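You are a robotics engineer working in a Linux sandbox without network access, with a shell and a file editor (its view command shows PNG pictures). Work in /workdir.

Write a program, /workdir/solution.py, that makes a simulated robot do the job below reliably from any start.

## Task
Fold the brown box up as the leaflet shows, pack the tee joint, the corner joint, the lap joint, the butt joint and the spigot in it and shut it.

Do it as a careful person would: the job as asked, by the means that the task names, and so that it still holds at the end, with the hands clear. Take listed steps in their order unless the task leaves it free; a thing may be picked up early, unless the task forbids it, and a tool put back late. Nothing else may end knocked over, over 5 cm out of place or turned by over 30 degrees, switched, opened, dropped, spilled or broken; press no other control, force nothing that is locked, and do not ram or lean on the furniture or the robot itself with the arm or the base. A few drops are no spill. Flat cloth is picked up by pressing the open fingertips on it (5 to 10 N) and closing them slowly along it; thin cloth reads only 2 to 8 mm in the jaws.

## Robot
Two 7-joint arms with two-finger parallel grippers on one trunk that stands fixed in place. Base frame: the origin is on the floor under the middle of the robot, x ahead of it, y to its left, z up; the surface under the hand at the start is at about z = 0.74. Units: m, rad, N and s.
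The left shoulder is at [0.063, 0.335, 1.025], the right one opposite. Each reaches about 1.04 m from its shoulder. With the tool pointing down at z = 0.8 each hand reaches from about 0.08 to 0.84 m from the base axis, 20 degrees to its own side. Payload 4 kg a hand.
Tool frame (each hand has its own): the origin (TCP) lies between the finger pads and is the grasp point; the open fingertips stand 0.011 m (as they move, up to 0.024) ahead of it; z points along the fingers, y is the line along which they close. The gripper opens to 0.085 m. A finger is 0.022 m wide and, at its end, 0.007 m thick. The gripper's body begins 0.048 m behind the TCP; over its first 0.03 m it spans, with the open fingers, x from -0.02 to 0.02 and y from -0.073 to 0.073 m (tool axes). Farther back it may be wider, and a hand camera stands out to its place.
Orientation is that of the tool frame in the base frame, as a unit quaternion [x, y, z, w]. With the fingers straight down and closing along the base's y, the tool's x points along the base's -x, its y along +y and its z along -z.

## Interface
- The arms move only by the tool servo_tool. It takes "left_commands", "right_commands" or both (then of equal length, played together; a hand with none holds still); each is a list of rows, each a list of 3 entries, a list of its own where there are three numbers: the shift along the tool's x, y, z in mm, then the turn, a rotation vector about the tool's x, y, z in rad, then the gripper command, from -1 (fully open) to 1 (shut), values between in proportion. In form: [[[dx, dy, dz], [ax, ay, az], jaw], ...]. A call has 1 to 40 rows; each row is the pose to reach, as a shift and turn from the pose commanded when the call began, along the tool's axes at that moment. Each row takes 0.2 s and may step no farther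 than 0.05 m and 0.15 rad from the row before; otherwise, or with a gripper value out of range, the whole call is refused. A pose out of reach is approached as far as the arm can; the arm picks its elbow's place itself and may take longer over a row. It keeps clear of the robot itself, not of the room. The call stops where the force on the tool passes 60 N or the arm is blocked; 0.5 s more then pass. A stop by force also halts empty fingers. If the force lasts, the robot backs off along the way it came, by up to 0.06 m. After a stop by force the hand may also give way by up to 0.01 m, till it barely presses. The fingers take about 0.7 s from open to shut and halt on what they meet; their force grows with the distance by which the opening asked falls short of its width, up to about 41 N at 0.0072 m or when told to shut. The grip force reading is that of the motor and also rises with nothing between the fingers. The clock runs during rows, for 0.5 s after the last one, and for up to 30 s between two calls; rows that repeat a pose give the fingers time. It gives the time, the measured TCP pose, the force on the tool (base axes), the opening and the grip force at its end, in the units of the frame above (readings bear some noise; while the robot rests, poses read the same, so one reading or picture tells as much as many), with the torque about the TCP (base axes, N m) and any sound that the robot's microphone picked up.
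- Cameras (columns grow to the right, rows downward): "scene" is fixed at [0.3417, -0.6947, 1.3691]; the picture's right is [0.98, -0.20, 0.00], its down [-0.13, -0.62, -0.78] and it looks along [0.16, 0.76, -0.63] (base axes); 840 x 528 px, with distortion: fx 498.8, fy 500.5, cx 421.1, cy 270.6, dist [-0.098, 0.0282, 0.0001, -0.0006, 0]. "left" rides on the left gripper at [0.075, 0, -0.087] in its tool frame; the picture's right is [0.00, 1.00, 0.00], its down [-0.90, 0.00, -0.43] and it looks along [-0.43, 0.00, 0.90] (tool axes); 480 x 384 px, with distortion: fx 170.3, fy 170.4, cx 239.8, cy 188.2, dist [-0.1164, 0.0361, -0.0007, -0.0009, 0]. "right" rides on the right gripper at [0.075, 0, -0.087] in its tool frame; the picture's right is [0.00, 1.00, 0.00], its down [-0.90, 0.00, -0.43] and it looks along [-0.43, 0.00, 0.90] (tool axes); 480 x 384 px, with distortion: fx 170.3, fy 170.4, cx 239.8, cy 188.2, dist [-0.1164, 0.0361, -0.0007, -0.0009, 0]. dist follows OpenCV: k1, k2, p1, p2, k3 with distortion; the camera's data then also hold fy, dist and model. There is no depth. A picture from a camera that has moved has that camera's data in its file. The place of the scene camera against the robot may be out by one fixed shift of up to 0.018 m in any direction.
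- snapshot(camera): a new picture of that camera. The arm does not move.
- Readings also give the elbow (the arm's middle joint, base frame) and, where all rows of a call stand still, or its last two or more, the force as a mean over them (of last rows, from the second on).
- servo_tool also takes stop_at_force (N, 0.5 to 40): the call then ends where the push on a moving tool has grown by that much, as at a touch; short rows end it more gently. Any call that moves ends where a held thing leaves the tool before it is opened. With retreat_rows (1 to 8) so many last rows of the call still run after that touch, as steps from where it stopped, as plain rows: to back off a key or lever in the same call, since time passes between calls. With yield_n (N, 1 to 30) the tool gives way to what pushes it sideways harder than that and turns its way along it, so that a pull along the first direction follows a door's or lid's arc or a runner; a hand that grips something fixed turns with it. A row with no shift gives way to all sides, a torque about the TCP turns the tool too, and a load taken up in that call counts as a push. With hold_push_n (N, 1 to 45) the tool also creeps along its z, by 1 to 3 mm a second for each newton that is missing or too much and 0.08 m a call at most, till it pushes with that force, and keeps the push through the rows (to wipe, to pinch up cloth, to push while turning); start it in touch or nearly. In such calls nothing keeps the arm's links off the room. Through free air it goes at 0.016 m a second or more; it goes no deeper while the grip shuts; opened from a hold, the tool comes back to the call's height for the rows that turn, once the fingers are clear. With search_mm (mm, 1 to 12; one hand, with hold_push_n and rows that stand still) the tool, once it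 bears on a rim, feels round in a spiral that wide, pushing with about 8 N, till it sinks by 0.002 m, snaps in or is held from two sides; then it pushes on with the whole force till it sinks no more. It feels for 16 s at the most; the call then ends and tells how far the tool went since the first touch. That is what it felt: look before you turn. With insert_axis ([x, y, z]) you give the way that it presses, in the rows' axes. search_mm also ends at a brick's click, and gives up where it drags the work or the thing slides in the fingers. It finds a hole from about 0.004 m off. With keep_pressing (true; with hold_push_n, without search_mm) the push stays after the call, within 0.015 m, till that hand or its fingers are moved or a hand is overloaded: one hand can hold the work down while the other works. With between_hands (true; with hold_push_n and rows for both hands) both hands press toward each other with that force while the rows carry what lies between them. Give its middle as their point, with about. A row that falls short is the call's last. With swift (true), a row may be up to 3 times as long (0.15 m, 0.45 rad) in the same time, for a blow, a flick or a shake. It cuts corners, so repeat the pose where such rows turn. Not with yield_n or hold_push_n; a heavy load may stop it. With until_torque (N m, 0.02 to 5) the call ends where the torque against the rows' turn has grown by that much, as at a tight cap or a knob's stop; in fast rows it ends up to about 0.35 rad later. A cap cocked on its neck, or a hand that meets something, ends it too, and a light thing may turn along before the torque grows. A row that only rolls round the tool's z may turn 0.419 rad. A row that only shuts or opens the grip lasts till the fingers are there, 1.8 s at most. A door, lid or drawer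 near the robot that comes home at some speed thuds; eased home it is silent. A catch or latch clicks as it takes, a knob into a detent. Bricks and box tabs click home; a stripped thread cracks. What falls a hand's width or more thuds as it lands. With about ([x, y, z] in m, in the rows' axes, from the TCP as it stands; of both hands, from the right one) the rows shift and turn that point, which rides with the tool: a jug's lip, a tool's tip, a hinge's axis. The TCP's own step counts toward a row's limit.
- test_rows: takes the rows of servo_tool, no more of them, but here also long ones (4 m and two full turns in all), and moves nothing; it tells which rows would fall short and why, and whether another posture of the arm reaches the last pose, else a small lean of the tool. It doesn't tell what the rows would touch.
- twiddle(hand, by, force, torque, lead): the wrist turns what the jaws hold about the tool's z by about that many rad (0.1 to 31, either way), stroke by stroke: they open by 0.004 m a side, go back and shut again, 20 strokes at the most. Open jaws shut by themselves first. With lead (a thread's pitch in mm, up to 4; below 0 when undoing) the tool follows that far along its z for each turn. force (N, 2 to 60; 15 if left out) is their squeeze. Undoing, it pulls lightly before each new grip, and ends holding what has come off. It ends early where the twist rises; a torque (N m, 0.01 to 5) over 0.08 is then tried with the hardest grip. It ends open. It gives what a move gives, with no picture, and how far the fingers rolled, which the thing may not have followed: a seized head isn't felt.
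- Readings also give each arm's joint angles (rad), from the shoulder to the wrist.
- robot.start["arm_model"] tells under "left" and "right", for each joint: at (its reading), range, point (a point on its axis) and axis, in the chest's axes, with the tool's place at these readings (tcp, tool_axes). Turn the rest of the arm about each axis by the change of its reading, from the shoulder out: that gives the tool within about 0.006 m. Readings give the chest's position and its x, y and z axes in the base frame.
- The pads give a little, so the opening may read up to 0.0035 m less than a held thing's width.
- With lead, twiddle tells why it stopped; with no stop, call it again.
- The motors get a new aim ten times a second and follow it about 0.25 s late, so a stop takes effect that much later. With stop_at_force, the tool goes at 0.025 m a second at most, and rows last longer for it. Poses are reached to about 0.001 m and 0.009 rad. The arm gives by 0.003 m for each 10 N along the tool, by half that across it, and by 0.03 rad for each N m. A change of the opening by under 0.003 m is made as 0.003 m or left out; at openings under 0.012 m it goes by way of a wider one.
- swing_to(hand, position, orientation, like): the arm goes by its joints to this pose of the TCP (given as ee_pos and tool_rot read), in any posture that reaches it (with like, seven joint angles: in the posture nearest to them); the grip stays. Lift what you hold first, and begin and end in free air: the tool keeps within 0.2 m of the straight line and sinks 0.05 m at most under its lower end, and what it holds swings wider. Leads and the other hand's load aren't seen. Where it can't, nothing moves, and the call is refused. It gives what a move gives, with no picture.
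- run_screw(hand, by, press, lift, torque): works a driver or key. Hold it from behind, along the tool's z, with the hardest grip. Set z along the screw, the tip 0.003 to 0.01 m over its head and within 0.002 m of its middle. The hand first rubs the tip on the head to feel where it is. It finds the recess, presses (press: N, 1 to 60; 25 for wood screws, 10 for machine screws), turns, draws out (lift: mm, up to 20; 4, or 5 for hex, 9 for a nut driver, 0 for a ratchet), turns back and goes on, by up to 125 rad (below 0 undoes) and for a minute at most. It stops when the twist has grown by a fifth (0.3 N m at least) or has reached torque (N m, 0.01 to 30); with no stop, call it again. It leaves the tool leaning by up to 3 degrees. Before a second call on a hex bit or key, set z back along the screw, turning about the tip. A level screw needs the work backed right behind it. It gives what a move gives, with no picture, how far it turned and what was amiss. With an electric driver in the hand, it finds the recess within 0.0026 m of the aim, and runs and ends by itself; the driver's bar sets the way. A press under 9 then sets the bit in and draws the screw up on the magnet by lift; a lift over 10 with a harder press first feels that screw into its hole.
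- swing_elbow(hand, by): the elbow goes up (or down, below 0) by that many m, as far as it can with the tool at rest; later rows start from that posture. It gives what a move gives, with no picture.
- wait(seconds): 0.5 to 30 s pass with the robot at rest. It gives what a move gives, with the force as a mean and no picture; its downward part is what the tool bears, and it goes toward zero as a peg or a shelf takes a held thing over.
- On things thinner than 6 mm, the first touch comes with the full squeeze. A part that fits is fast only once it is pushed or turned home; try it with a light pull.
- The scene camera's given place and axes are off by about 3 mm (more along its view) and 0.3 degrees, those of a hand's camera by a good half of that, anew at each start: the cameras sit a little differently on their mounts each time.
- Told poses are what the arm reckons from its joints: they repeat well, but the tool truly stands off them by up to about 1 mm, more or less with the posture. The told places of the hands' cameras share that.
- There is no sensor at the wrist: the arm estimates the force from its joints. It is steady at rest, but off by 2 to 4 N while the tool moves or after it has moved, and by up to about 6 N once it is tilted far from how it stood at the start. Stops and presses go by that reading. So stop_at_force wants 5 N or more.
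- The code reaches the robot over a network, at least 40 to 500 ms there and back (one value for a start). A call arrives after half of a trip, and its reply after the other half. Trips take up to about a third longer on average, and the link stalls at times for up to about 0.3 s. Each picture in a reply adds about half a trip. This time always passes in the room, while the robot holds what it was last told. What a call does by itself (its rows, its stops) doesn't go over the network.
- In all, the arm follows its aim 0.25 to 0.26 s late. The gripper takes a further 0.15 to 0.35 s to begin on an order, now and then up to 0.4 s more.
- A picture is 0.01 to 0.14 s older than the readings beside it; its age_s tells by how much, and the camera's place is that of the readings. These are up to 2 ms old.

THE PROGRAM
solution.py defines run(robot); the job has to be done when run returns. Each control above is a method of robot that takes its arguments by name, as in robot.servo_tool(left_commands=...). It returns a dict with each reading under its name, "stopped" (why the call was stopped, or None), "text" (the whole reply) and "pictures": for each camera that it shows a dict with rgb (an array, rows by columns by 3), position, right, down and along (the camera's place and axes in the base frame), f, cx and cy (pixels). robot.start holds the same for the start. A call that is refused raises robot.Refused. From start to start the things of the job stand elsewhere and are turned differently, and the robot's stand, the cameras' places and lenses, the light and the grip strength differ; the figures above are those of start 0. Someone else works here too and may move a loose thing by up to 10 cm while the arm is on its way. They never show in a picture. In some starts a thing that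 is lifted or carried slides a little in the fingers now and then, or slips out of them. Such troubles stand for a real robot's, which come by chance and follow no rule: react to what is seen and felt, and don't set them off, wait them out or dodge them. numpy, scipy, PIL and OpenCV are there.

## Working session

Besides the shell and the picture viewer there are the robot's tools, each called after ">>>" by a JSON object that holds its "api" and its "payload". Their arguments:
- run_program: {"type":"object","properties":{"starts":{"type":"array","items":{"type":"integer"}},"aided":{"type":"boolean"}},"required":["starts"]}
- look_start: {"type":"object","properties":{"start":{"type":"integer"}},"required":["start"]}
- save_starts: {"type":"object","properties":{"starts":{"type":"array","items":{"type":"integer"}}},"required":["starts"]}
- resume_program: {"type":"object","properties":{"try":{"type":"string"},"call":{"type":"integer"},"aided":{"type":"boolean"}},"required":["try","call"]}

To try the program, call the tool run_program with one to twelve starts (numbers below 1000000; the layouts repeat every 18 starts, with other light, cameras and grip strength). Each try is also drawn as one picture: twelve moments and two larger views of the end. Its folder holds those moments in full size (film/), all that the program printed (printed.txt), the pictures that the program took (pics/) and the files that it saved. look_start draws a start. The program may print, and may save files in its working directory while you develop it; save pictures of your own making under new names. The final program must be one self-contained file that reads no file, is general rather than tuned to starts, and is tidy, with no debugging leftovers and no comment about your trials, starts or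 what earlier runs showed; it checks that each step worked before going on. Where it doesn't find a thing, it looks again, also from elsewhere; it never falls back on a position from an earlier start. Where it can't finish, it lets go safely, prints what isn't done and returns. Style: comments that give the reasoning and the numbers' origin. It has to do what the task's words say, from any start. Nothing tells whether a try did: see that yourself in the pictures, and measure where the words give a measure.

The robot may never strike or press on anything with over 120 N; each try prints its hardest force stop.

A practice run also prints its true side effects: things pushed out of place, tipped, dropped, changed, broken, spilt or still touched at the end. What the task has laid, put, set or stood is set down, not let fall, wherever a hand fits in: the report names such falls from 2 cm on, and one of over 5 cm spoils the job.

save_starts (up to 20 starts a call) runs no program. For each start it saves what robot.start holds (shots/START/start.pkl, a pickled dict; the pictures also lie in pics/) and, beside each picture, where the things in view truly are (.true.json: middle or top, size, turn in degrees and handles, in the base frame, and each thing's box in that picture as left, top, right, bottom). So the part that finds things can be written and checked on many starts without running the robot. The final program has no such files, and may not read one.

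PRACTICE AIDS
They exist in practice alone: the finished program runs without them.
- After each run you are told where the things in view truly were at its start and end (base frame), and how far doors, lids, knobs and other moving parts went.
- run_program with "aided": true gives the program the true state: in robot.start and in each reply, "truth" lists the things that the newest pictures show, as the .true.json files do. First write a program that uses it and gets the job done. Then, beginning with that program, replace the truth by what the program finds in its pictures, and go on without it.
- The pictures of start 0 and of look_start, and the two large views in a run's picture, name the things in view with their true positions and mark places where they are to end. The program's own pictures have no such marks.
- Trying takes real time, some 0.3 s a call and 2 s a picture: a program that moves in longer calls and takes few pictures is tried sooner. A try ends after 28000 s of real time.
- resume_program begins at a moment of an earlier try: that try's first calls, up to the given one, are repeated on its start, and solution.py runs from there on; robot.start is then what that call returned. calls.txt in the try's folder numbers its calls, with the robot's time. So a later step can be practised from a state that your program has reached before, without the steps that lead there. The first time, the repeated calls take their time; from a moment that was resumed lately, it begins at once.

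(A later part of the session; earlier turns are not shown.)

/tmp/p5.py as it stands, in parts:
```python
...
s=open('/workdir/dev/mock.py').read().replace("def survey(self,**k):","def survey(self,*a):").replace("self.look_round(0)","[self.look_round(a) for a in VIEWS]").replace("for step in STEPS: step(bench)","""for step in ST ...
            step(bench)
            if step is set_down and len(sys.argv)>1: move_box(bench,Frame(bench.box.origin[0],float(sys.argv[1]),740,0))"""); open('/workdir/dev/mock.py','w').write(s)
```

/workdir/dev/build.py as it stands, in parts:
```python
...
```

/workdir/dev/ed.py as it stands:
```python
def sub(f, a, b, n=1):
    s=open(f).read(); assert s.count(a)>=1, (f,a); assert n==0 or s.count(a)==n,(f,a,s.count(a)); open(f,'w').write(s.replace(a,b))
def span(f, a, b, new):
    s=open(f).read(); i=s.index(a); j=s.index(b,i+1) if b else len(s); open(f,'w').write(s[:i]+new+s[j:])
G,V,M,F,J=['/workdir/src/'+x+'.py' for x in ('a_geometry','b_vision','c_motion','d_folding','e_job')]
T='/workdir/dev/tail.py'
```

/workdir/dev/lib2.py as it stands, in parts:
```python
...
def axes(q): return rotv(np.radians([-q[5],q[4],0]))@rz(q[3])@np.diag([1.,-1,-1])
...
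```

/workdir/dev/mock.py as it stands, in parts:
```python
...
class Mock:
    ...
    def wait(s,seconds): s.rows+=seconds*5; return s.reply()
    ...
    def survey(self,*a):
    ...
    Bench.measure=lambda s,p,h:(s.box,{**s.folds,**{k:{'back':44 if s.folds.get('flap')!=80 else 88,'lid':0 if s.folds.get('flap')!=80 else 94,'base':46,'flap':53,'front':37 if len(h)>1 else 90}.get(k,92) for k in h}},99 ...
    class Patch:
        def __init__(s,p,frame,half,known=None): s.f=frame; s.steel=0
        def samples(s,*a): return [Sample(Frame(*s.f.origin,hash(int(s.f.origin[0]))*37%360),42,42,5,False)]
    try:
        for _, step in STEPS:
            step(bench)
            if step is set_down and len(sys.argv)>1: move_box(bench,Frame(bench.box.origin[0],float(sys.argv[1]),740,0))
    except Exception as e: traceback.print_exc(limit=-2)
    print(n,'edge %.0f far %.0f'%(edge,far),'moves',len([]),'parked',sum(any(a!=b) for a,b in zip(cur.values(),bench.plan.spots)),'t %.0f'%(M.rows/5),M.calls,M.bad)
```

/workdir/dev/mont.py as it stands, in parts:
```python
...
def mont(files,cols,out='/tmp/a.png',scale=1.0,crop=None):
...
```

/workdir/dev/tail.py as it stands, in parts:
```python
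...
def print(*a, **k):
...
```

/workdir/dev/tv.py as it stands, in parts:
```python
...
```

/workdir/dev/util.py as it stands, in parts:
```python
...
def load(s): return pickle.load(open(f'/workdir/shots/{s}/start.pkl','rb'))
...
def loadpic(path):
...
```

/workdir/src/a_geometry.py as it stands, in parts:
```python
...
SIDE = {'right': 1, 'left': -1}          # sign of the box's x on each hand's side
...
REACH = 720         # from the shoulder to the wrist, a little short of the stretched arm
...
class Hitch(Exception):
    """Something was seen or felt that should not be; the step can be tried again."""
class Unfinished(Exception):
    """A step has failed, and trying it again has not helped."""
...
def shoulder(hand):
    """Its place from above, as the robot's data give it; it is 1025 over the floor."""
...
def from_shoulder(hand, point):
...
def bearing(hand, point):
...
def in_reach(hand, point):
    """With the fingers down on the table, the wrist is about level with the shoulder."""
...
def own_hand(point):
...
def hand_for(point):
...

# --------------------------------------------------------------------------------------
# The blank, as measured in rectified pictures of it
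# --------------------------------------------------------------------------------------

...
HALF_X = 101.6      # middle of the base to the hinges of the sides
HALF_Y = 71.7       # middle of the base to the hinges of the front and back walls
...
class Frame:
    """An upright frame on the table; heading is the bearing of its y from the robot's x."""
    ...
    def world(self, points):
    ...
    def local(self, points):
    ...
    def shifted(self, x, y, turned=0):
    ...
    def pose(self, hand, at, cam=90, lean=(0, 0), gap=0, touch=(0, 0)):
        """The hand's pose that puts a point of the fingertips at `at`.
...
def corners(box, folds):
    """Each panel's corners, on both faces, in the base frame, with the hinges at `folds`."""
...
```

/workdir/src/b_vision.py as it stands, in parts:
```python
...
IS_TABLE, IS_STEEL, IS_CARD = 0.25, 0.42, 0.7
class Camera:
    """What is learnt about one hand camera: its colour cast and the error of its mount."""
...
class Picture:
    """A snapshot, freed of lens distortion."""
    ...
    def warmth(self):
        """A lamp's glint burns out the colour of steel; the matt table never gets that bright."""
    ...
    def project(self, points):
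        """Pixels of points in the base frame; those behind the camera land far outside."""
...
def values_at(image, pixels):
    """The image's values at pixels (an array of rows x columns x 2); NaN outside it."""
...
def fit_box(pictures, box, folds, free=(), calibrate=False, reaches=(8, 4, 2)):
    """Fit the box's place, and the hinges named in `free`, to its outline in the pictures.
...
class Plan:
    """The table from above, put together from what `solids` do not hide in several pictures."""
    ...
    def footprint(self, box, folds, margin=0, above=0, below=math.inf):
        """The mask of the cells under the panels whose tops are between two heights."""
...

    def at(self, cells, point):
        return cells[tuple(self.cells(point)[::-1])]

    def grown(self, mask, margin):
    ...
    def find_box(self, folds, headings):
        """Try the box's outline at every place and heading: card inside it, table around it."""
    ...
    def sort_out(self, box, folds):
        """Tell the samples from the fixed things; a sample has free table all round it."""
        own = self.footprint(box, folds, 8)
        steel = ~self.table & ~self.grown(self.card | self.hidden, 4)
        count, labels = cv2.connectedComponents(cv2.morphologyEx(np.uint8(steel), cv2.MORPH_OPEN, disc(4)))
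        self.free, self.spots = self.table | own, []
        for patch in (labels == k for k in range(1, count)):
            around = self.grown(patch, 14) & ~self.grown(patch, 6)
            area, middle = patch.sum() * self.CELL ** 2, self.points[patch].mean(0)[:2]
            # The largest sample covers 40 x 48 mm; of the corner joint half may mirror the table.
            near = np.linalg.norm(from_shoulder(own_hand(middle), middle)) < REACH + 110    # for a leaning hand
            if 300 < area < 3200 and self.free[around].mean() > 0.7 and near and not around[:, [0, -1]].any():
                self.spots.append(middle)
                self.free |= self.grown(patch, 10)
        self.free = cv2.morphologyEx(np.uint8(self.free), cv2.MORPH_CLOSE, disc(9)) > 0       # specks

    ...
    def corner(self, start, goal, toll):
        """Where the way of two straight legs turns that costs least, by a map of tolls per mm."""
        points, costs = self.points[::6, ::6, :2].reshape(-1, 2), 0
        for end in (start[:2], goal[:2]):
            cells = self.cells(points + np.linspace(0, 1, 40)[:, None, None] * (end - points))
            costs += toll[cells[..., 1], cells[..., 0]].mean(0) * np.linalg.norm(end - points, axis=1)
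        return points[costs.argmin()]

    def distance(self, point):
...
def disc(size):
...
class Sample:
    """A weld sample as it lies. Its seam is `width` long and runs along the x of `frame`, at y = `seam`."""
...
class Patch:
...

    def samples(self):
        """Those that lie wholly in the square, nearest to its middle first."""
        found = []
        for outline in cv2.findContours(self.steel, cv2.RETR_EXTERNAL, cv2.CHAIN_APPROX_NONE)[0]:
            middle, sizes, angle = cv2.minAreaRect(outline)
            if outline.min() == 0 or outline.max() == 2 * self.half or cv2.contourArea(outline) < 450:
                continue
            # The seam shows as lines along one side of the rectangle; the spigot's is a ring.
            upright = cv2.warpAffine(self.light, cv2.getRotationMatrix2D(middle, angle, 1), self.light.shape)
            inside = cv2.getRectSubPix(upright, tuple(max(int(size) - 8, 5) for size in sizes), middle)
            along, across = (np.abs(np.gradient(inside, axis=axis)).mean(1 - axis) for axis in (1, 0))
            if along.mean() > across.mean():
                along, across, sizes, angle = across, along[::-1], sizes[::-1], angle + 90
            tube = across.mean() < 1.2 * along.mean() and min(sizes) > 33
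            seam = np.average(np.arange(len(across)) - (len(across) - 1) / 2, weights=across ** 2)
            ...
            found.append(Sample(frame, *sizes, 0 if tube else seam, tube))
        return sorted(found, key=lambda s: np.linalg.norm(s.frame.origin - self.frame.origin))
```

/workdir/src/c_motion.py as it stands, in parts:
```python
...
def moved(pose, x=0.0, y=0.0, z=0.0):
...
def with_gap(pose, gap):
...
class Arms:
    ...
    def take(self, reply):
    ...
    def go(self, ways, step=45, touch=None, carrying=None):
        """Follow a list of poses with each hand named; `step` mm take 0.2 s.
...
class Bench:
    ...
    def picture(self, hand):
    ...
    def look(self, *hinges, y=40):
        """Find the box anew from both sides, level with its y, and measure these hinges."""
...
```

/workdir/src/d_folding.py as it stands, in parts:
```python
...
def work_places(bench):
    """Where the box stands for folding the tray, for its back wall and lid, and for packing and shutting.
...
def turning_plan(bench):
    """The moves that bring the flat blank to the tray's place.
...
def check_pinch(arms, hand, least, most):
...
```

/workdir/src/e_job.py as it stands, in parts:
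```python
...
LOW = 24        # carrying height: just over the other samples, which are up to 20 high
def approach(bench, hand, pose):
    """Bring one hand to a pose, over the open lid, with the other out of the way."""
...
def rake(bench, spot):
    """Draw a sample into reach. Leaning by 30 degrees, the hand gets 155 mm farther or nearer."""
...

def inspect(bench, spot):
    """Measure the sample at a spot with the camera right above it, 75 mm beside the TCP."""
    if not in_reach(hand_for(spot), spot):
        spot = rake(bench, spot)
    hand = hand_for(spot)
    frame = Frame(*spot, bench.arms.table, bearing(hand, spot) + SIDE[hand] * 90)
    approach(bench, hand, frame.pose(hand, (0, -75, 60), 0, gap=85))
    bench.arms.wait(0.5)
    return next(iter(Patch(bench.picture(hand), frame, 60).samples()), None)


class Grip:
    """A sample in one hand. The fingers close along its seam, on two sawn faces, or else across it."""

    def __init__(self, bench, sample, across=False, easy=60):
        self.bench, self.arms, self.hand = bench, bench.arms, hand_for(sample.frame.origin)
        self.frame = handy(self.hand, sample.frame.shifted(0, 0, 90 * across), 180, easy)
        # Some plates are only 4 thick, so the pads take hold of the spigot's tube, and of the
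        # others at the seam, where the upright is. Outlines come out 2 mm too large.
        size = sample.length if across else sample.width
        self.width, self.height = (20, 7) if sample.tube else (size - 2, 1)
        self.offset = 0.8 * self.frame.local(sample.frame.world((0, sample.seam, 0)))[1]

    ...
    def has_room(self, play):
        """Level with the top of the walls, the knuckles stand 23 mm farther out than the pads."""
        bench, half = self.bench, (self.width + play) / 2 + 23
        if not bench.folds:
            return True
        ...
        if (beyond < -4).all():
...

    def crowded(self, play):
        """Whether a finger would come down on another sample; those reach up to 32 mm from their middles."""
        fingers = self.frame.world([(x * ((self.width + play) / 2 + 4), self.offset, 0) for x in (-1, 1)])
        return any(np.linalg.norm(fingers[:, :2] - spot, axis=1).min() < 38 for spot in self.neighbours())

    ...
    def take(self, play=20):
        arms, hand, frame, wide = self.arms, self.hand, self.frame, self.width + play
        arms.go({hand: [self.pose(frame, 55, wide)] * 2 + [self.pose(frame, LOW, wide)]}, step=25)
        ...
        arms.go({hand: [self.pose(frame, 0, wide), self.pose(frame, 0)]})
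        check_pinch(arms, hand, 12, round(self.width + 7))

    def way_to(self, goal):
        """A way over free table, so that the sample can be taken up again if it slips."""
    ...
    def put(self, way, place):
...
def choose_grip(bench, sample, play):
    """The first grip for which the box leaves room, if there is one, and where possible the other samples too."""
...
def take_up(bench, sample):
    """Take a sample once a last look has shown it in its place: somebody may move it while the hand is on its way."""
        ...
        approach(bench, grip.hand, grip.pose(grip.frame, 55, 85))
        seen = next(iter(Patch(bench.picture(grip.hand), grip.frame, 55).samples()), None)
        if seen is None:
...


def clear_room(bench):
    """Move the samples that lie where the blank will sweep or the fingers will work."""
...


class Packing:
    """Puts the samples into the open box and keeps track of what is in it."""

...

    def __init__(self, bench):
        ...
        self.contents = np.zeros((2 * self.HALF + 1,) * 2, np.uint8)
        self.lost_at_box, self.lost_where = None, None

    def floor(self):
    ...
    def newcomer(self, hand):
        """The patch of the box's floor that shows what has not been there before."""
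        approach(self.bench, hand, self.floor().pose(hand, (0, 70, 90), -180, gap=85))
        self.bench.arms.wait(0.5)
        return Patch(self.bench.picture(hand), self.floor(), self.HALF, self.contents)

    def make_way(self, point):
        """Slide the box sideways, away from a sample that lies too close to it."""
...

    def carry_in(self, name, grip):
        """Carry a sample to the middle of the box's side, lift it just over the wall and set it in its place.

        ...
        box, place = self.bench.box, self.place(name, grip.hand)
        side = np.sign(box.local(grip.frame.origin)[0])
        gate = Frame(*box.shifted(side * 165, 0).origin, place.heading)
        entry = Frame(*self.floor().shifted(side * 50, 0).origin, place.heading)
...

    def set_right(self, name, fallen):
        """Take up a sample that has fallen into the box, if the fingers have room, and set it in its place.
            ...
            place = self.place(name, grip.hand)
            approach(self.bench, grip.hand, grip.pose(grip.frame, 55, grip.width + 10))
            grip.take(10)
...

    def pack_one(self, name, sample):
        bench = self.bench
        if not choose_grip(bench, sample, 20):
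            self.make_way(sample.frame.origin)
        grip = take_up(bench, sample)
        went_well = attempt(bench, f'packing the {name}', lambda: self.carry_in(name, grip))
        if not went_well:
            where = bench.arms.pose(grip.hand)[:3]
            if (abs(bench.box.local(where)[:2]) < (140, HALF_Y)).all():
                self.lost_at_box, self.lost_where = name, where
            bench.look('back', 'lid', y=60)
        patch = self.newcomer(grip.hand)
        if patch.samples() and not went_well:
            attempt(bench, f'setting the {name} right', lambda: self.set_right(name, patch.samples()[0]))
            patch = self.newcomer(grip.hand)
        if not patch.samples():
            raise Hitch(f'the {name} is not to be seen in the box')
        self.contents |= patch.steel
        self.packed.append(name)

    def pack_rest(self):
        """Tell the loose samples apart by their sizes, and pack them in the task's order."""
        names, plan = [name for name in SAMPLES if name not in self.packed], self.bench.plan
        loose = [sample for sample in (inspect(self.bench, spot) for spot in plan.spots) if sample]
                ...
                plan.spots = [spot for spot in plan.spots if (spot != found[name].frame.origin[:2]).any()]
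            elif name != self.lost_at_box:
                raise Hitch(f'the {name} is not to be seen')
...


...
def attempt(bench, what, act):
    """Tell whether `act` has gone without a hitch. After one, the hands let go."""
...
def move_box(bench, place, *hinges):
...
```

```bash
cd /workdir; cat > /tmp/e.py <<'EOF'
exec(open('/workdir/dev/ed.py').read())
sub(V,'''            # The largest sample covers 40 x 48 mm; of the corner joint half may mirror the table.
            near = np.linalg.norm(from_shoulder(own_hand(middle), middle)) < REACH + 110    # for a leaning hand
            if 300 < area < 3200 and''','''            near = np.linalg.norm(from_shoulder(own_hand(middle), middle)) < REACH + 110    # for a leaning hand
            # Half of the corner joint may mirror the table; two samples of up to 40 x 48 mm may lie together.
            if 300 < area < 5000 and''')
sub(V,'''    def samples(self):
        """Those that lie wholly in the square, nearest to its middle first."""
        found = []
        for outline in cv2.findContours(self.steel, cv2.RETR_EXTERNAL, cv2.CHAIN_APPROX_NONE)[0]:
''','''    def samples(self, apart=1):
        """Those that lie wholly in the square, nearest to its middle first. Two that are not `apart` count as one."""
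        found, steel = [], cv2.morphologyEx(self.steel, cv2.MORPH_CLOSE, disc(apart))
        for outline in cv2.findContours(steel, cv2.RETR_EXTERNAL, cv2.CHAIN_APPROX_NONE)[0]:
''')
span(J,'def inspect(bench, spot):','class Grip:','''def inspect(bench, spot):
    """Measure the sample at a spot with the camera right above it, 75 mm beside the TCP."""
    if not in_reach(hand_for(spot), spot):
        spot = rake(bench, spot)
    hand = hand_for(spot)
    frame = Frame(*spot, bench.arms.table, bearing(hand, spot) + SIDE[hand] * 90)
    approach(bench, hand, frame.pose(hand, (0, -75, 60), 0, gap=85))
    bench.arms.wait(0.5)
    sample = next(iter(Patch(bench.picture(hand), frame, 90).samples(apart=15)), None)
    if sample is None or np.linalg.norm(sample.frame.origin - frame.origin) > 45:
        return None
    if max(sample.width, sample.length) > 62:       # the longest is 50, and no two side by side make less than 64
        pull_apart(bench, sample)
        raise Hitch('two samples lay together')
    return sample


''')
sub(J,'''        size = sample.length if across else sample.width
        self.width, self.height = (20, 7) if sample.tube else (size - 2, 1)
''','''        self.size = (sample.length if across else sample.width) - 2
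        self.width, self.height = (20, 7) if sample.tube else (self.size, 1)
''')
sub(J,"bench, half = self.bench, (self.width + play) / 2 + 23","bench, half = self.bench, (self.size + play) / 2 + 23")
sub(J,"(x * ((self.width + play) / 2 + 4), self.offset, 0)","(x * ((self.size + play) / 2 + 4), self.offset, 0)")
sub(J,"self.arms, self.hand, self.frame, self.width + play","self.arms, self.hand, self.frame, self.size + play")
sub(J,"check_pinch(arms, hand, 12, round(self.width + 7))","check_pinch(arms, hand, 12, round(self.size + 7))")
sub(J,"grip.pose(grip.frame, 55, grip.width + 10)","grip.pose(grip.frame, 55, grip.size + 10)")
span(J,'def clear_room(bench):','class Packing:','''def needed_room(bench):
    """Where the blank will sweep or the fingers will work."""
    frames = [middle.shifted(0, -60) for *_, middles in turning_plan(bench) for middle in middles[::2]]
    covered = [bench.plan.footprint(box, {}) for box in (*frames, *work_places(bench))]
    return bench.plan.grown(np.any(covered, axis=0), 50)


def put_aside(bench, grip, others):
    """Set a sample down on the nearest place that is out of the way, easy to reach and clear of other spots."""
    plan, hand = bench.plan, grip.hand
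    good = (~plan.grown(needed_room(bench), 20) & ~plan.grown(~plan.free, 50) & (plan.points[..., 1] * SIDE[hand] < 0)
            & (abs(plan.distance(shoulder(hand)) - 470) < 170))
    for other in others:
        good &= plan.distance(other) > 95
    if not good.any():
        raise Unfinished('there is no room to put a sample aside')
    aside = plan.points[good][plan.distance(grip.frame.origin)[good].argmin(), :2]
    place = Frame(*aside, plan.z, grip.frame.heading)
    grip.put(grip.way_to(place), place)
    return aside


def pull_apart(bench, pair):
    """Take what lies at one end of two samples that lie together, and put it aside."""
    frame = pair.frame.shifted(0, 0, 90 * (pair.width > pair.length))
    width, length = sorted((pair.width, pair.length))
    ends = [Sample(frame.shifted(0, end * (length / 2 - 17)), width, 34, 0, False) for end in (1, -1)]
    grip = max((Grip(bench, end, easy=easy) for end in ends for easy in (60, -50)), key=lambda grip: grip.has_room(20))
    approach(bench, grip.hand, grip.pose(grip.frame, 55, 85))
    grip.take()
    put_aside(bench, grip, [*bench.plan.spots, *(end.frame.origin for end in ends)])


def clear_room(bench):
    """Move the samples that are in the way or out of reach."""
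    spots, room, missed = bench.plan.spots, needed_room(bench), False
    for k, spot in enumerate(spots):
        if bench.plan.at(room, spot) or not in_reach(own_hand(spot), spot):
            sample = inspect(bench, spot)
            if sample:
                spots[k] = put_aside(bench, take_up(bench, sample), spots[:k] + spots[k + 1:])
            missed |= not sample
    if missed:
        raise Hitch('a sample is no longer where it was')


''')
sub(J,'''        self.lost_at_box, self.lost_where = None, None
''','''        self.lost_at_box = None
''')
span(J,'    def make_way(self, point):','    def carry_in(','''    def make_way(self, side):
        """Slide the box away from a sample that lies too close to a side, as far as shutting it allows."""
        x, _, z = self.bench.box.origin
        move_box(self.bench, Frame(x, -10 if side > 0 else -120, z, 0), 'back', 'lid')

    def tip_back(self, hand, side):
        """A sample that falls off a side may land on its end, its underside to the wall. Make room for it,
        and tip it back with a sweep that passes over all that lies flat."""
        def at(x, z):
            return self.bench.box.pose(hand, (side * x, 0, z), 90 * side * SIDE[hand], gap=20, touch=(-side * 11, 0))

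        self.make_way(side)
        approach(self.bench, hand, at(215, 60))
        self.bench.arms.go({hand: [at(215, 26), at(130, 26), at(140, 60)]}, step=15)

''')
span(J,'    def pack_one(','    def pack_rest(','''    def pack_one(self, name, sample):
        bench = self.bench
        side = np.sign(bench.box.local(sample.frame.origin)[0])
        if not choose_grip(bench, sample, 20):
            self.make_way(side)
        grip = take_up(bench, sample)
        went_well = attempt(bench, f'packing the {name}', lambda: self.carry_in(name, grip, side))
        at_box = (abs(bench.box.local(bench.arms.pose(grip.hand)[:3])[:2]) < (140, HALF_Y)).all()
        if not went_well:
            bench.look('back', 'lid', y=60)
        patch = self.newcomer(grip.hand)
        if patch.samples() and not went_well:
            attempt(bench, f'setting the {name} right', lambda: self.set_right(name, patch.samples()[0]))
            patch = self.newcomer(grip.hand)
        if not patch.samples():
            if at_box:
                self.lost_at_box = name
                self.tip_back(grip.hand, side)
            raise Hitch(f'the {name} is not to be seen in the box')
        self.contents |= patch.steel
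        self.packed.append(name)

''')
sub(J,"def carry_in(self, name, grip):","def carry_in(self, name, grip, side):")
sub(J,'''        side = np.sign(box.local(grip.frame.origin)[0])
''','')
span(J,'''            elif name != self.lost_at_box:''','''

# ------''','''            elif name == self.lost_at_box:
                print(f'The {name} was let go at the box and is not on the table, so it lies hidden in the box')
                self.packed.append(name)
            else:
                raise Hitch(f'the {name} is not to be seen')
''')
EOF
python3 /tmp/e.py; awk 'length>120{print FILENAME": "FNR": "length}' src/*.py; cat > dev/t15.py <<'EOF'
exec(open('/workdir/dev/tv.py').read())
import itertools
for d in sorted(glob.glob('/workdir/runs/%s*/pics/'%sys.argv[1])):
    F=[f for f in sorted(glob.glob(d+'*.png')) if not f.split('/')[-1].startswith('000')]
    cams={h:Camera() for h in SIDE}
    P=[Picture(loadpic(f),cams['left' if 'left' in f else 'right']) for f in F[:8]]
    box=Plan(P,740).find_box({},range(-180,180,4))
    box=fit_box(P,box,{},calibrate=True)[0]
    plan=Plan(P,740,corners(box,{}).values()); plan.sort_out(box,{})
    out=[]
    for f in F[8:]:
        j=json.load(open(f[:-4]+'.json'))
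        if abs(j['position'][2]-0.8965)<0.003 and j['along'][2]<-0.89:
            p=Picture(loadpic(f),cams['left' if 'left' in f else 'right'])
            fr=Frame(*p.position[:2],740,math.degrees(math.atan2(-j['along'][1],-j['along'][0])))
            a=Patch(p,fr,60).samples(); b=Patch(p,fr,90).samples(15)
            g=lambda s: s and '%.0fx%.0f%s@%.0f'%(s[0].width,s[0].length,'t'*int(s[0].tube),np.linalg.norm(s[0].frame.origin-fr.origin))
            out.append(g(a) if g(a)==g(b) else '[%s %s>%s]'%(f[-13:-4],g(a),g(b)))
    print(d[-14:-6],len(plan.spots),*out)
EOF
python3 dev/t15.py 090; python3 dev/t15.py 089;  python3 dev/t15.py 081
```

```text
start300 5 39x33@0 42x39@3 42x49@4 41x33@5 35x53@2 42x38@5 42x48@7 38x38t@5 35x53@3 38x38t@7
start301 5 35x53@3 36x36t@3 43x50@4 42x39@3 37x37t@3 40x34@8 34x53@6 43x50@3 37x37t@4 41x33@3 35x53@5
start302 5 38x38t@5 37x37t@5 40x33@4 43x38@2 35x53@5 43x50@7
start303 5 37x37t@3 41x34@1 42x39@2 35x53@4 42x50@3 38x38t@4 41x33@2 42x39@2 35x53@2 43x50@3 37x38t@4 41x33@1
start304 5 41x34@4 42x49@2 38x38t@7 40x33@2 43x49@2 42x40@1 35x53@1 38x38t@8 41x33@3 43x49@2 35x53@1 43x40@1
start305 5 41x34@3 [] 35x53@3 42x39@2 38x38t@5 43x49@6
start306 5 37x38t@4 36x53@2 42x39@3 42x48@5 38x38t@4 40x34@3
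start307 5 35x53@1 37x38t@3 43x49@2 41x34@2 35x54@1 43x49@3 38x38t@4 42x38@2 41x33@3 35x54@2 42x39@2 43x49@2 38x38t@4 41x33@4
start308 5 37x37t@4 42x49@5 42x49@4 40x33@4 47x85@4 42x39@2 34x53@2
start309 5 42x39@2 43x49@6 37x38t@6 43x40@1 35x53@2 41x33@4 43x50@5
start201 5 43x40@2 43x50@4 38x38t@6 42x40@3 35x54@3 42x34@7 43x50@4
start212 5 [] [047_right 37x37t@4>117x60t@35] 37x37t@5 41x33@4 43x39@0 34x53@2 43x49@7
start214 5 41x34@3 42x49@1 37x37t@5 40x33@2 43x50@2 42x39@1 35x53@2
start215 5 35x53@1 37x37t@6 43x49@5
start218 5 37x37t@2 42x48@1 42x49@3 34x53@2 40x33@1 38x37t@3 42x39@2
start224 5 40x33@1 35x53@4 40x33@2 37x38t@4 43x39@2 43x50@3 36x53@2
start148 5 42x50@4 43x50@3 38x38t@5 40x33@3 43x39@3 35x54@3
start152 5 41x34@0 35x53@3 40x33@0 37x37t@5 42x39@1 43x50@5 34x53@5
start154 5 42x39@1 40x33@3 35x53@10 38x38t@5 42x49@2 42x39@1 40x33@2
start155 5 41x35@1 43x39@4 35x52@4 40x33@0 [] 43x49@4 38x38t@5 43x39@0
start159 5 37x37t@4 37x37t@3 41x33@1 42x39@1 37x37t@1 35x53@5 43x49@3 41x33@0 42x39@2 37x37t@0 35x54@5 42x49@3 41x33@0
start161 5 41x34@4 35x53@1 42x40@4 38x38t@5 44x50@4
```

```bash
cd /workdir; cat > dev/t16.py <<'EOF'
exec(open('/workdir/dev/tv.py').read())
ims=[]
for a in sys.argv[1:]:
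    run,n=a.split(':'); d=glob.glob('/workdir/runs/%s/pics/'%run)[0]
    F=[f for f in sorted(glob.glob(d+'*.png')) if not f.split('/')[-1].startswith('000')]
    cams={h:Camera() for h in SIDE}
    P=[Picture(loadpic(f),cams['left' if 'left' in f else 'right']) for f in F[:8]]; Plan(P,740)
    f=glob.glob(d+n+'*.png')[0]; j=json.load(open(f[:-4]+'.json')); p=Picture(loadpic(f),cams['left' if 'left' in f else 'right'])
    fr=Frame(*p.position[:2],740,math.degrees(math.atan2(-j['along'][1],-j['along'][0])))
    pa=Patch(p,fr,90); ims+=[f,cv2.resize(pa.steel*255,None,fx=2,fy=2)[::-1]]
mont(ims,4)
EOF
python3 dev/t16.py 089_start212:047 090_start308:270; grep -n "moved\|While\|survey" runs/089_start212/log.txt | head -8 | cut -c1-170
```

```text
2:survey 17 [576.9  -6.8 740. ] -82.8 limits 332.5 757.5 [422. 318.] [ 439. -246.] [453. 394.] [ 649. -371.] [673. 336.]
3:  moved 14-20 spigot [ 438. -251.] [ 361. -193.  750.] 
4:While making room: a sample is no longer where it was
5:survey 34 [576.8  -6.6 740. ] -82.8 limits 332.5 757.5 [ 361. -189.] [422. 320.] [453. 395.] [ 649. -371.] [673. 336.]
6:  moved 39-48 spigot [ 361. -193.] [ 388. -283.  750.] 
35:survey 235 [393.4 -59.8 740. ] -0.0 limits 335.0 615.0 [ 388. -278.] [422. 319.] [453. 394.] [ 649. -370.] [673. 336.]
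37:  moved 252-263 tee jo [452. 393.] [365. -89. 753.] 
38:  moved 265-276 corner [422. 314.] [368. -30. 753.] 
```

View /tmp/a.png

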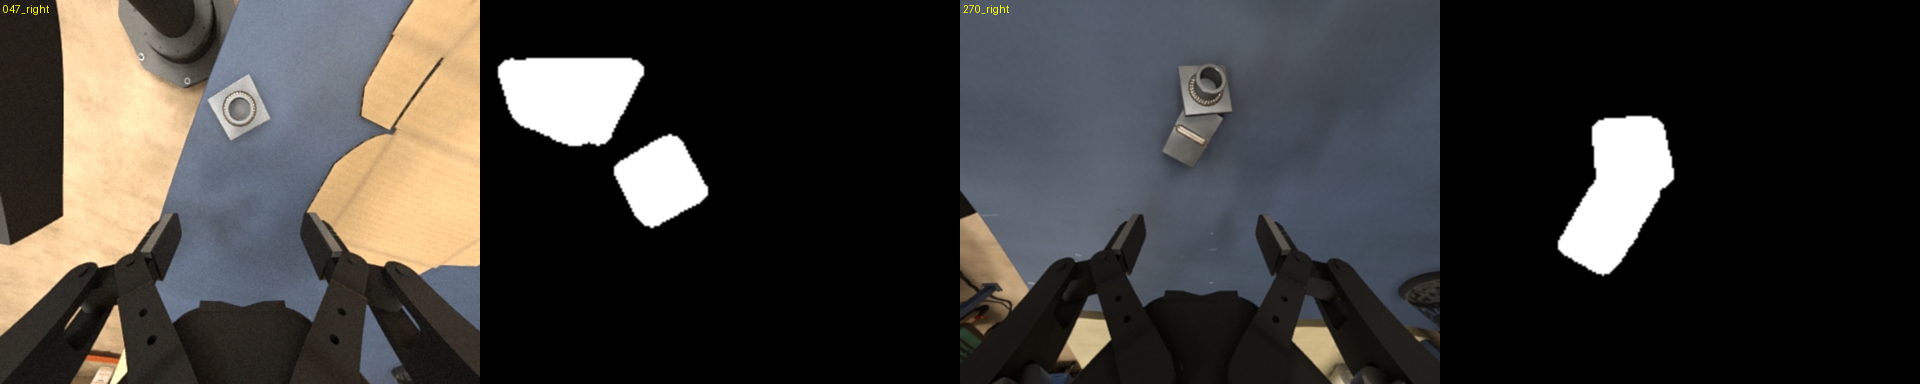

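```bash
cd /workdir; cat > /tmp/e.py <<'EOF'
exec(open('/workdir/dev/ed.py').read())
span(V,'class Patch:',"            middle, sizes, angle = cv2.minAreaRect",'''class Patch:
    """A square of one picture, rectified to 1 mm at the height of the samples' plates."""

    def __init__(self, picture, frame, half):
        self.frame, self.half = frame, half
        self.x, self.y = np.meshgrid(*[np.arange(-half, half + 1.0)] * 2)
        self.points = frame.world(np.stack([self.x, self.y, np.full_like(self.x, 8)], -1))
        pixels = picture.project(self.points)
        self.warmth = cv2.GaussianBlur(np.nan_to_num(values_at(picture.warmth(), pixels)), (0, 0), 1)
        self.light = np.nan_to_num(values_at(np.log(picture.red + picture.blue), pixels))

    def steel(self, mask):
        """What of a mask is not card. Weld beads are as warm but narrower, and card's blurred rim passes for steel."""
        card = cv2.morphologyEx(np.uint8(self.warmth > IS_CARD), cv2.MORPH_OPEN, disc(11))
        return cv2.morphologyEx(np.uint8(mask & (card == 0)), cv2.MORPH_OPEN, disc(13))

    def on_table(self, plan, apart=1):
        """The sample nearest to the middle, if there is one. Two that are not `apart` count as one."""
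        sheen = cv2.morphologyEx(self.warmth, cv2.MORPH_OPEN, np.ones((47, 47)))     # what is wider than any sample
        sheen = np.minimum(cv2.GaussianBlur(sheen, (0, 0), 8), 0.2)
        steel = self.steel((self.warmth > (sheen + IS_STEEL) / 2) & plan.at(plan.free, self.points))
        return self.nearest(cv2.morphologyEx(steel, cv2.MORPH_CLOSE, disc(apart)))

    def in_box(self, known):
        """The sample on the box's floor that is not in the mask `known`, if there is one, and its mask."""
        floor = (abs(self.x) < HALF_X + 20) & (abs(self.y) < HALF_Y - 2)        # with the foot of the sides
        steel = self.steel(floor & (cv2.dilate(known, disc(7)) == 0))
        return self.nearest(steel), steel

    def nearest(self, steel):
        found = []
        for outline in cv2.findContours(steel, cv2.RETR_EXTERNAL, cv2.CHAIN_APPROX_NONE)[0]:
''')
sub(V,'''        return sorted(found, key=lambda s: np.linalg.norm(s.frame.origin - self.frame.origin))''',
'''        return min(found, key=lambda s: np.linalg.norm(s.frame.origin - self.frame.origin), default=None)''')
sub(V,'''    def at(self, cells, point):
        return cells[tuple(self.cells(point)[::-1])]
''','''    def at(self, values, points):
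        """A map's values at points; beyond the map, those of its border."""
        cells = np.clip(self.cells(points), 0, (len(self.YS) - 1, len(self.XS) - 1))
        return values[cells[..., 1], cells[..., 0]]
''')
sub(V,'''            cells = self.cells(points + np.linspace(0, 1, 40)[:, None, None] * (end - points))
            costs += toll[cells[..., 1], cells[..., 0]].mean(0) * np.linalg.norm(end - points, axis=1)
''','''            legs = points + np.linspace(0, 1, 40)[:, None, None] * (end - points)
            costs += self.at(toll, legs).mean(0) * np.linalg.norm(end - points, axis=1)
''')
sub(J,"next(iter(Patch(bench.picture(hand), frame, 90).samples(apart=15)), None)","Patch(bench.picture(hand), frame, 90).on_table(bench.plan, apart=15)")
sub(J,"next(iter(Patch(bench.picture(grip.hand), grip.frame, 55).samples()), None)","Patch(bench.picture(grip.hand), grip.frame, 55).on_table(bench.plan)")
sub(J,'''        """The patch of the box's floor that shows what has not been there before."""''','''        """The sample in the box that has not been there before, if there is one, and its mask."""''')
sub(J,"self.floor(), self.HALF, self.contents)","self.floor(), self.HALF).in_box(self.contents)")
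sub(J,'''        patch = self.newcomer(grip.hand)
        if patch.samples() and not went_well:
            attempt(bench, f'setting the {name} right', lambda: self.set_right(name, patch.samples()[0]))
            patch = self.newcomer(grip.hand)
        if not patch.samples():
''','''        seen, mask = self.newcomer(grip.hand)
        if seen and not went_well:
            attempt(bench, f'setting the {name} right', lambda: self.set_right(name, seen))
            seen, mask = self.newcomer(grip.hand)
        if not seen:
''')
sub(J,"self.contents |= patch.steel","self.contents |= mask")
sub('/workdir/dev/t15.py',"a=Patch(p,fr,60).samples(); b=Patch(p,fr,90).samples(15)","a=Patch(p,fr,60).on_table(ALL); b=Patch(p,fr,90).on_table(plan,15); a=a and [a]; b=b and [b]")
sub('/workdir/dev/t15.py',"    out=[]\n","    out=[]; import copy; ALL=copy.copy(plan); ALL.free=plan.free|True\n")
EOF
python3 /tmp/e.py; awk 'length>120{print FILENAME": "FNR": "length}' src/*.py; for r in 090 089 081; do python3 dev/t15.py $r | grep -o "^start[0-9]* [0-9]\|\[[^]]*\]" | tr '\n' ' '; done; grep -n "Patch\|samples" dev/mock.py
```

```text
start300 5 start301 5 start302 5 start303 5 start304 5 start305 5 start306 5 start307 5 start308 5 start309 5 start201 5 start212 5 start214 5 start215 5 start218 5 start224 5 start148 5 start152 5 start154 5 start155 5 start159 5 start161 5 55:    class Patch:
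57:        def samples(s,*a): return [Sample(Frame(*s.f.origin,hash(int(s.f.origin[0]))*37%360),42,42,5,False)]
```

```bash
cd /workdir; sed -n 52,60p dev/mock.py; python3 - <<'EOF'
exec(open('/workdir/dev/ed.py').read())
f='/workdir/dev/mock.py'
sub(f,"        def samples(s,*a): return [Sample(Frame(*s.f.origin,hash(int(s.f.origin[0]))*37%360),42,42,5,False)]",
"        def on_table(s,*a,**k): return Sample(Frame(*s.f.origin,hash(int(s.f.origin[0]))*37%360),42,42,5,False)\n        def in_box(s,k): return s.on_table(),k")
EOF
python3 dev/mock.py 2>&1 | tail -3
cat > dev/e34.py <<'EOF'

DROPS = {'tee joint': 0.42, 'lap joint': 0.48, 'butt joint': 0.5, 'spigot': 0.45}
_carry = Packing.carry_in
def carry_in(self, name, grip, side):
    if name not in DROPS: return _carry(self, name, grip, side)
    f = DROPS.pop(name); a = self.bench.arms
    def put(way, place):
        p = way[0] + (way[1] - way[0]) * f
        a.go({grip.hand: [way[0], p]})
        a.go({grip.hand: [with_gap(p, grip.width + 8)] * 4 + [moved(with_gap(p, grip.width + 8), z=25)] + [moved(p, z=25)] * 3})
        raise Hitch('the sample has slipped out')
    grip.put = put
    return _carry(self, name, grip, side)
Packing.carry_in = carry_in
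def bunch(bench):
    bench.survey()
    for hand, d in (('left', 47), ('right', 41)):
        S = [inspect(bench, s) for s in bench.plan.spots if own_hand(s) == hand][:2]
        g = take_up(bench, S[0]); 
        place = Frame(*(S[1].frame.origin + g.frame.axes[:, 1] * d), g.frame.heading)
        g.put([g.pose(g.frame, LOW)], place)
EOF
python3 dev/build.py from=089_start224:pack_all todo=bunch,pack_all,shut extra=e34.py
```

```text
        [self.look_round(a) for a in VIEWS]
    Bench.survey=Bench.first_survey=survey; Bench.picture=lambda s,h:None
    Bench.measure=lambda s,p,h:(s.box,{**s.folds,**{k:{'back':44 if s.folds.get('flap')!=80 else 88,'lid':0 if s.folds.get('flap')!=80 else 94,'base':46,'flap':53,'front':37 if len(h)>1 else 90}.get(k,92) for k in h}},999,0)
    class Patch:
        def __init__(s,p,frame,half,known=None): s.f=frame; s.steel=0
        def samples(s,*a): return [Sample(Frame(*s.f.origin,hash(int(s.f.origin[0]))*37%360),42,42,5,False)]
    try:
        for _, step in STEPS:
            step(bench)
15 edge 219 far 718 moves 0 parked 0 t 685 226 {('lift', 'close'): 78}
16 edge 335 far 774 moves 0 parked 0 t 714 231 {('lift', 'close'): 77, ('hold_down', 'close'): 82}
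17 edge 333 far 856 moves 0 parked 0 t 650 210 {('lift', 'close'): 77, ('hold_down', 'close'): 82}
resume 089_start224 call 208
```

>>> {"api": "resume_program", "payload": {"try": "089_start224", "call": 208, "aided": true}}

```text
start 224: the program ran to its end; ended at 1403 s after 415 calls; force stops 0; side effects: lap joint was let fall 4 cm into its place; picture: runs/092_start224/film.png
truly, at the start (base frame, m): brown box middle [0.472, -0.032, 0.741], turned -119.0 degrees; tee joint middle [0.478, 0.214, 0.75], turned -78.0 degrees; brown box inside top [0.474, -0.033, 0.743], turned -119.0 degrees; corner joint middle [0.376, 0.202, 0.75], turned -99.0 degrees; lap joint middle [0.5, 0.308, 0.748], turned 108.0 degrees; butt joint middle [0.553, -0.269, 0.747], turned 73.0 degrees; spigot middle [0.436, -0.293, 0.75], turned -21.0 degrees; brown box right back ear middle [0.494, -0.188, 0.741], turned to 0.0 degrees (shut 90.0, open 0.0); brown box right lid wing middle [0.58, -0.226, 0.741], turned to 0.0 degrees (shut 90.0, open 0.0); brown box right side middle [0.411, -0.142, 0.741], turned to 0.0 degrees (shut 90.0, open 0.0); brown box left front ear middle [0.449, 0.125, 0.741], turned to -0.0 degrees (shut 90.0, open 0.0); brown box back wall middle [0.556, -0.079, 0.741], turned to -0.0 degrees (shut 90.0, open 0.0); brown box lid middle [0.635, -0.124, 0.741], turned to 0.0 degrees (shut 90.0, open 0.0); brown box left side middle [0.534, 0.077, 0.741], turned to 0.0 degrees (shut 90.0, open 0.0); brown box right front ear middle [0.326, -0.094, 0.741], turned to -0.0 degrees (shut 90.0, open 0.0); brown box lid flap middle [0.709, -0.166, 0.741], turned to 0.0 degrees (shut 90.0, open 0.0)
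truly, at the end (base frame, m): lap joint middle [0.392, 0.102, 0.76], turned -95.0 degrees; brown box right side middle [0.399, -0.112, 0.766], turned to 91.5 degrees (shut 90.0, open 0.0); brown box left side middle [0.4, 0.089, 0.766], turned to 91.4 degrees (shut 90.0, open 0.0); brown box lid middle [0.407, -0.011, 0.786], turned to 95.0 degrees (shut 90.0, open 0.0); brown box wall top middle [0.331, -0.011, 0.79], turned to 88.4 degrees (shut 90.0, open 0.0); brown box inner wall middle [0.334, -0.011, 0.766], turned to 92.1 degrees (shut 90.0, open 0.0); brown box lid flap middle [0.339, -0.011, 0.764], turned to 83.0 degrees (shut 90.0, open 0.0); brown box back wall middle [0.472, -0.011, 0.766], turned to 87.5 degrees (shut 90.0, open 0.0); brown box front wall middle [0.328, -0.011, 0.766], turned to 89.5 degrees (shut 90.0, open 0.0)
truly, parts that move: brown box right back ear turns from 90 (shut) to 0 (open) degrees: 0 at the start, -61.2 to 172 on the way, 89.5 at the end; brown box right lid wing turns from 90 (shut) to 0 (open) degrees: 0 at the start, -0.1 to 157.1 on the way, 93.1 at the end; brown box right side turns from 90 (shut) to 0 (open) degrees: 0 at the start, -0.1 to 155.4 on the way, 91.5 at the end; brown box left front ear turns from 90 (shut) to 0 (open) degrees: -0 at the start, -63.9 to 171.7 on the way, 89.6 at the end; brown box back wall turns from 90 (shut) to 0 (open) degrees: -0 at the start, -0.3 to 90.5 on the way, 87.5 at the end; brown box lid turns from 90 (shut) to 0 (open) degrees: 0 at the start, -0.5 to 95 on the way, 95 at the end; brown box left side turns from 90 (shut) to 0 (open) degrees: 0 at the start, -0.1 to 156.2 on the way, 91.4 at the end; brown box right front ear turns from 90 (shut) to 0 (open) degrees: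 -0 at the start, -61.3 to 172 on the way, 89.6 at the end
While packing: two samples lay together
While packing: two samples lay together
While packing the tee joint: the sample has slipped out
While packing: the tee joint is not to be seen in the box
While packing the lap joint: the sample has slipped out
While packing: the lap joint is not to be seen in the box
The lap joint was let go at the box and is not on the table, so it lies hidden in the box
While packing the butt joint: the sample has slipped out
While packing: the butt joint is not to be seen in the box
While packing the spigot: the sample has slipped out
While packing: the spigot is not to be seen in the box
```

```bash
cd /workdir; cut -c1-150 runs/092_start224/log.txt
```

```text
== bunch 208 real 0
survey 220 [391.1 -58.7 739.8] 0.0 limits 287.5 610.0 [380. 225.] [ 438. -290.] [479. 214.] [502. 310.] [ 537. -308.]
  moved 231-240 corner [378. 225.] [524. 208. 750.] 
  hang 250 13.0 w 21.2
== pack_all 251 real 121
  moved 245-253 spigot [ 436. -293.] [ 573. -325.  757.] 26
survey 263 [390.8 -58.7 739.8] 0.1 limits 287.5 610.0 [501. 211.] [502. 310.] [ 551. -314.]
While packing: two samples lay together
  moved 266-277 corner [524. 208.] [616. 238. 750.] 
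survey 287 [391.3 -58.7 739.8] 0.0 limits 287.5 610.0 [480. 214.] [501. 310.] [ 551. -315.] [620. 239.]
While packing: two samples lay together
  moved 296-307 butt j [ 534. -307.] [ 444. -342.  747.] 
  moved 296-307 spigot [ 573. -325.] [ 575. -324.  750.] 
survey 317 [390.3 -58.9 739.8] 0.1 limits 285.0 610.0 [ 446. -343.] [478. 214.] [501. 310.] [ 574. -320.] [620. 239.]
While packing the tee joint: the sample has slipped out
  moved 334-346 tee jo [478. 214.] [390.  69. 760.] 90
look 347 t=753 [392. -59.] -0.1 back=42 lid=-2 n 331 0 | err [ 2. -1.] -0.1  front=89 rim=88 inner=91 back=41 flap=50 rs=91 rbe=88 rfe=90 rw=93 ls=91 
look 359 t=783 [ 393.1 -119.9] -0.0 back=42 lid=-2 n 360 0 | err [ 2.1 -0.9] -0.0  front=89 rim=88 inner=91 back=40 flap=50 rs=91 rbe=88 rfe=90 rw=93 
While packing: the tee joint is not to be seen in the box
  moved 359-365 tee jo [390.  69.] [390.  38. 750.] 
survey 375 [ 392.9 -119.1  739.8] -0.2 limits 285.0 612.5 [ 375. -234.] [392.  40.] [ 445. -343.] [502. 311.] [ 575. -320.] [620. 238.] [ 655. -397.]
  moved 398-409 tee jo [390.  38.] [ 366. -148.  753.] 
  moved 411-422 corner [616. 238.] [366. -89. 753.] 
While packing the lap joint: the sample has slipped out
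  moved 424-436 lap jo [500. 308.] [393.  -8. 760.] 90
look 437 t=969 [ 392.9 -119.8] -0.2 back=42 lid=-2 n 334 1 | err [ 1.9 -0.8] -0.2  front=89 rim=86 inner=93 back=40 flap=50 rs=91 rbe=88 rfe=90 rw=93 
look 449 t=998 [ 394.6 -120.8] -0.1 back=42 lid=-1 n 350 1 | err [ 1.6 -0.8] -0.1  front=89 rim=86 inner=93 back=41 flap=50 rs=91 rbe=88 rfe=90 rw=93 
While packing: the lap joint is not to be seen in the box
survey 465 [ 394.8 -120.3  739.8] -0.0 limits 290.0 615.0 [ 383. -237.] [ 444. -342.] [ 575. -320.]
The lap joint was let go at the box and is not on the table, so it lies hidden in the box
While packing the butt joint: the sample has slipped out
  moved 476-488 butt j [ 444. -342.] [ 396. -254.  747.] 180
look 489 t=1084 [ 394.6 -120.6] -0.1 back=42 lid=-2 n 335 1 | err [ 1.6 -0.6] -0.1  front=89 rim=84 inner=95 back=41 flap=50 rs=92 rbe=88 rfe=90 rw=93
  moved 492-500 tee jo [ 368. -149.] [368. -38. 753.] 
  moved 492-500 corner [367. -90.] [368.  21. 753.] 
  moved 492-500 lap jo [393.  -8.] [392. 101. 760.] 90
look 501 t=1115 [395.9 -10.2] -0.3 back=42 lid=-2 n 335 0 | err [ 1.9 -0.2] -0.3  front=89 rim=84 inner=95 back=41 flap=50 rs=92 rbe=88 rfe=90 rw=93 l
While packing: the butt joint is not to be seen in the box
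survey 517 [394.2 -10.  739.8] -0.2 limits 285.0 612.5 [ 396. -253.] [ 574. -320.]
  moved 525-536 butt j [ 396. -254.] [425. -33. 750.] 180
While packing the spigot: the sample has slipped out
  moved 538-550 spigot [ 575. -324.] [ 394. -159.  750.] 180
look 551 t=1222 [395.7 -10.3] -0.2 back=43 lid=-2 n 328 2 | err [ 1.7 -0.3] -0.2  front=90 rim=82 inner=97 back=41 flap=50 rs=92 rbe=88 rfe=90 rw=93 l
look 563 t=1250 [397.5 -10.1] -0.1 back=42 lid=-2 n 338 0 | err [ 1.5 -1.1] -0.1  front=90 rim=82 inner=97 back=41 flap=50 rs=92 rbe=88 rfe=90 rw=93 l
While packing: the spigot is not to be seen in the box
survey 579 [396.4 -10.1 739.8] -0.0 limits 285.0 615.0 [ 396. -152.]
  moved 584-595 spigot [ 394. -159.] [419. -74. 753.] 180
look 599 t=1324 [396.7 -10.4] 0.0 back=42 lid=-1 n 382 1 | err [ 0.7 -1.4] 0.0  front=90 rim=81 inner=98 back=41 flap=50 rs=92 rbe=88 rfe=90 rw=93 ls=
== shut 599 real 1238
  moved 599-616 corner [370.  21.] [366.  19. 753.] 
look 617 t=1378 [392.1 -11. ] 0.5 back=87 lid=94 n 345 2 | err [ 0.1 -1. ] 0.5  front=90 rim=81 inner=98 back=41 lid=95 flap=50 rs=92 rbe=90 rfe=90 rw
  moved 617-622 tee jo [367. -40.] [374. -40. 753.] 
  moved 617-622 corner [366.  19.] [373.  19. 753.] 
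  moved 617-622 butt j [424. -33.] [431. -35. 750.] 180
  moved 617-622 spigot [416. -75.] [423. -76. 753.] 180
look 623 t=1403 [399.6 -12.1] -0.1 back=88 lid=94 n 348 1 | err [-0.4 -1.1] -0.1  front=90 rim=81 inner=98 back=41 lid=95 flap=50 rs=92 rbe=90 rfe=90 
real 1368
```

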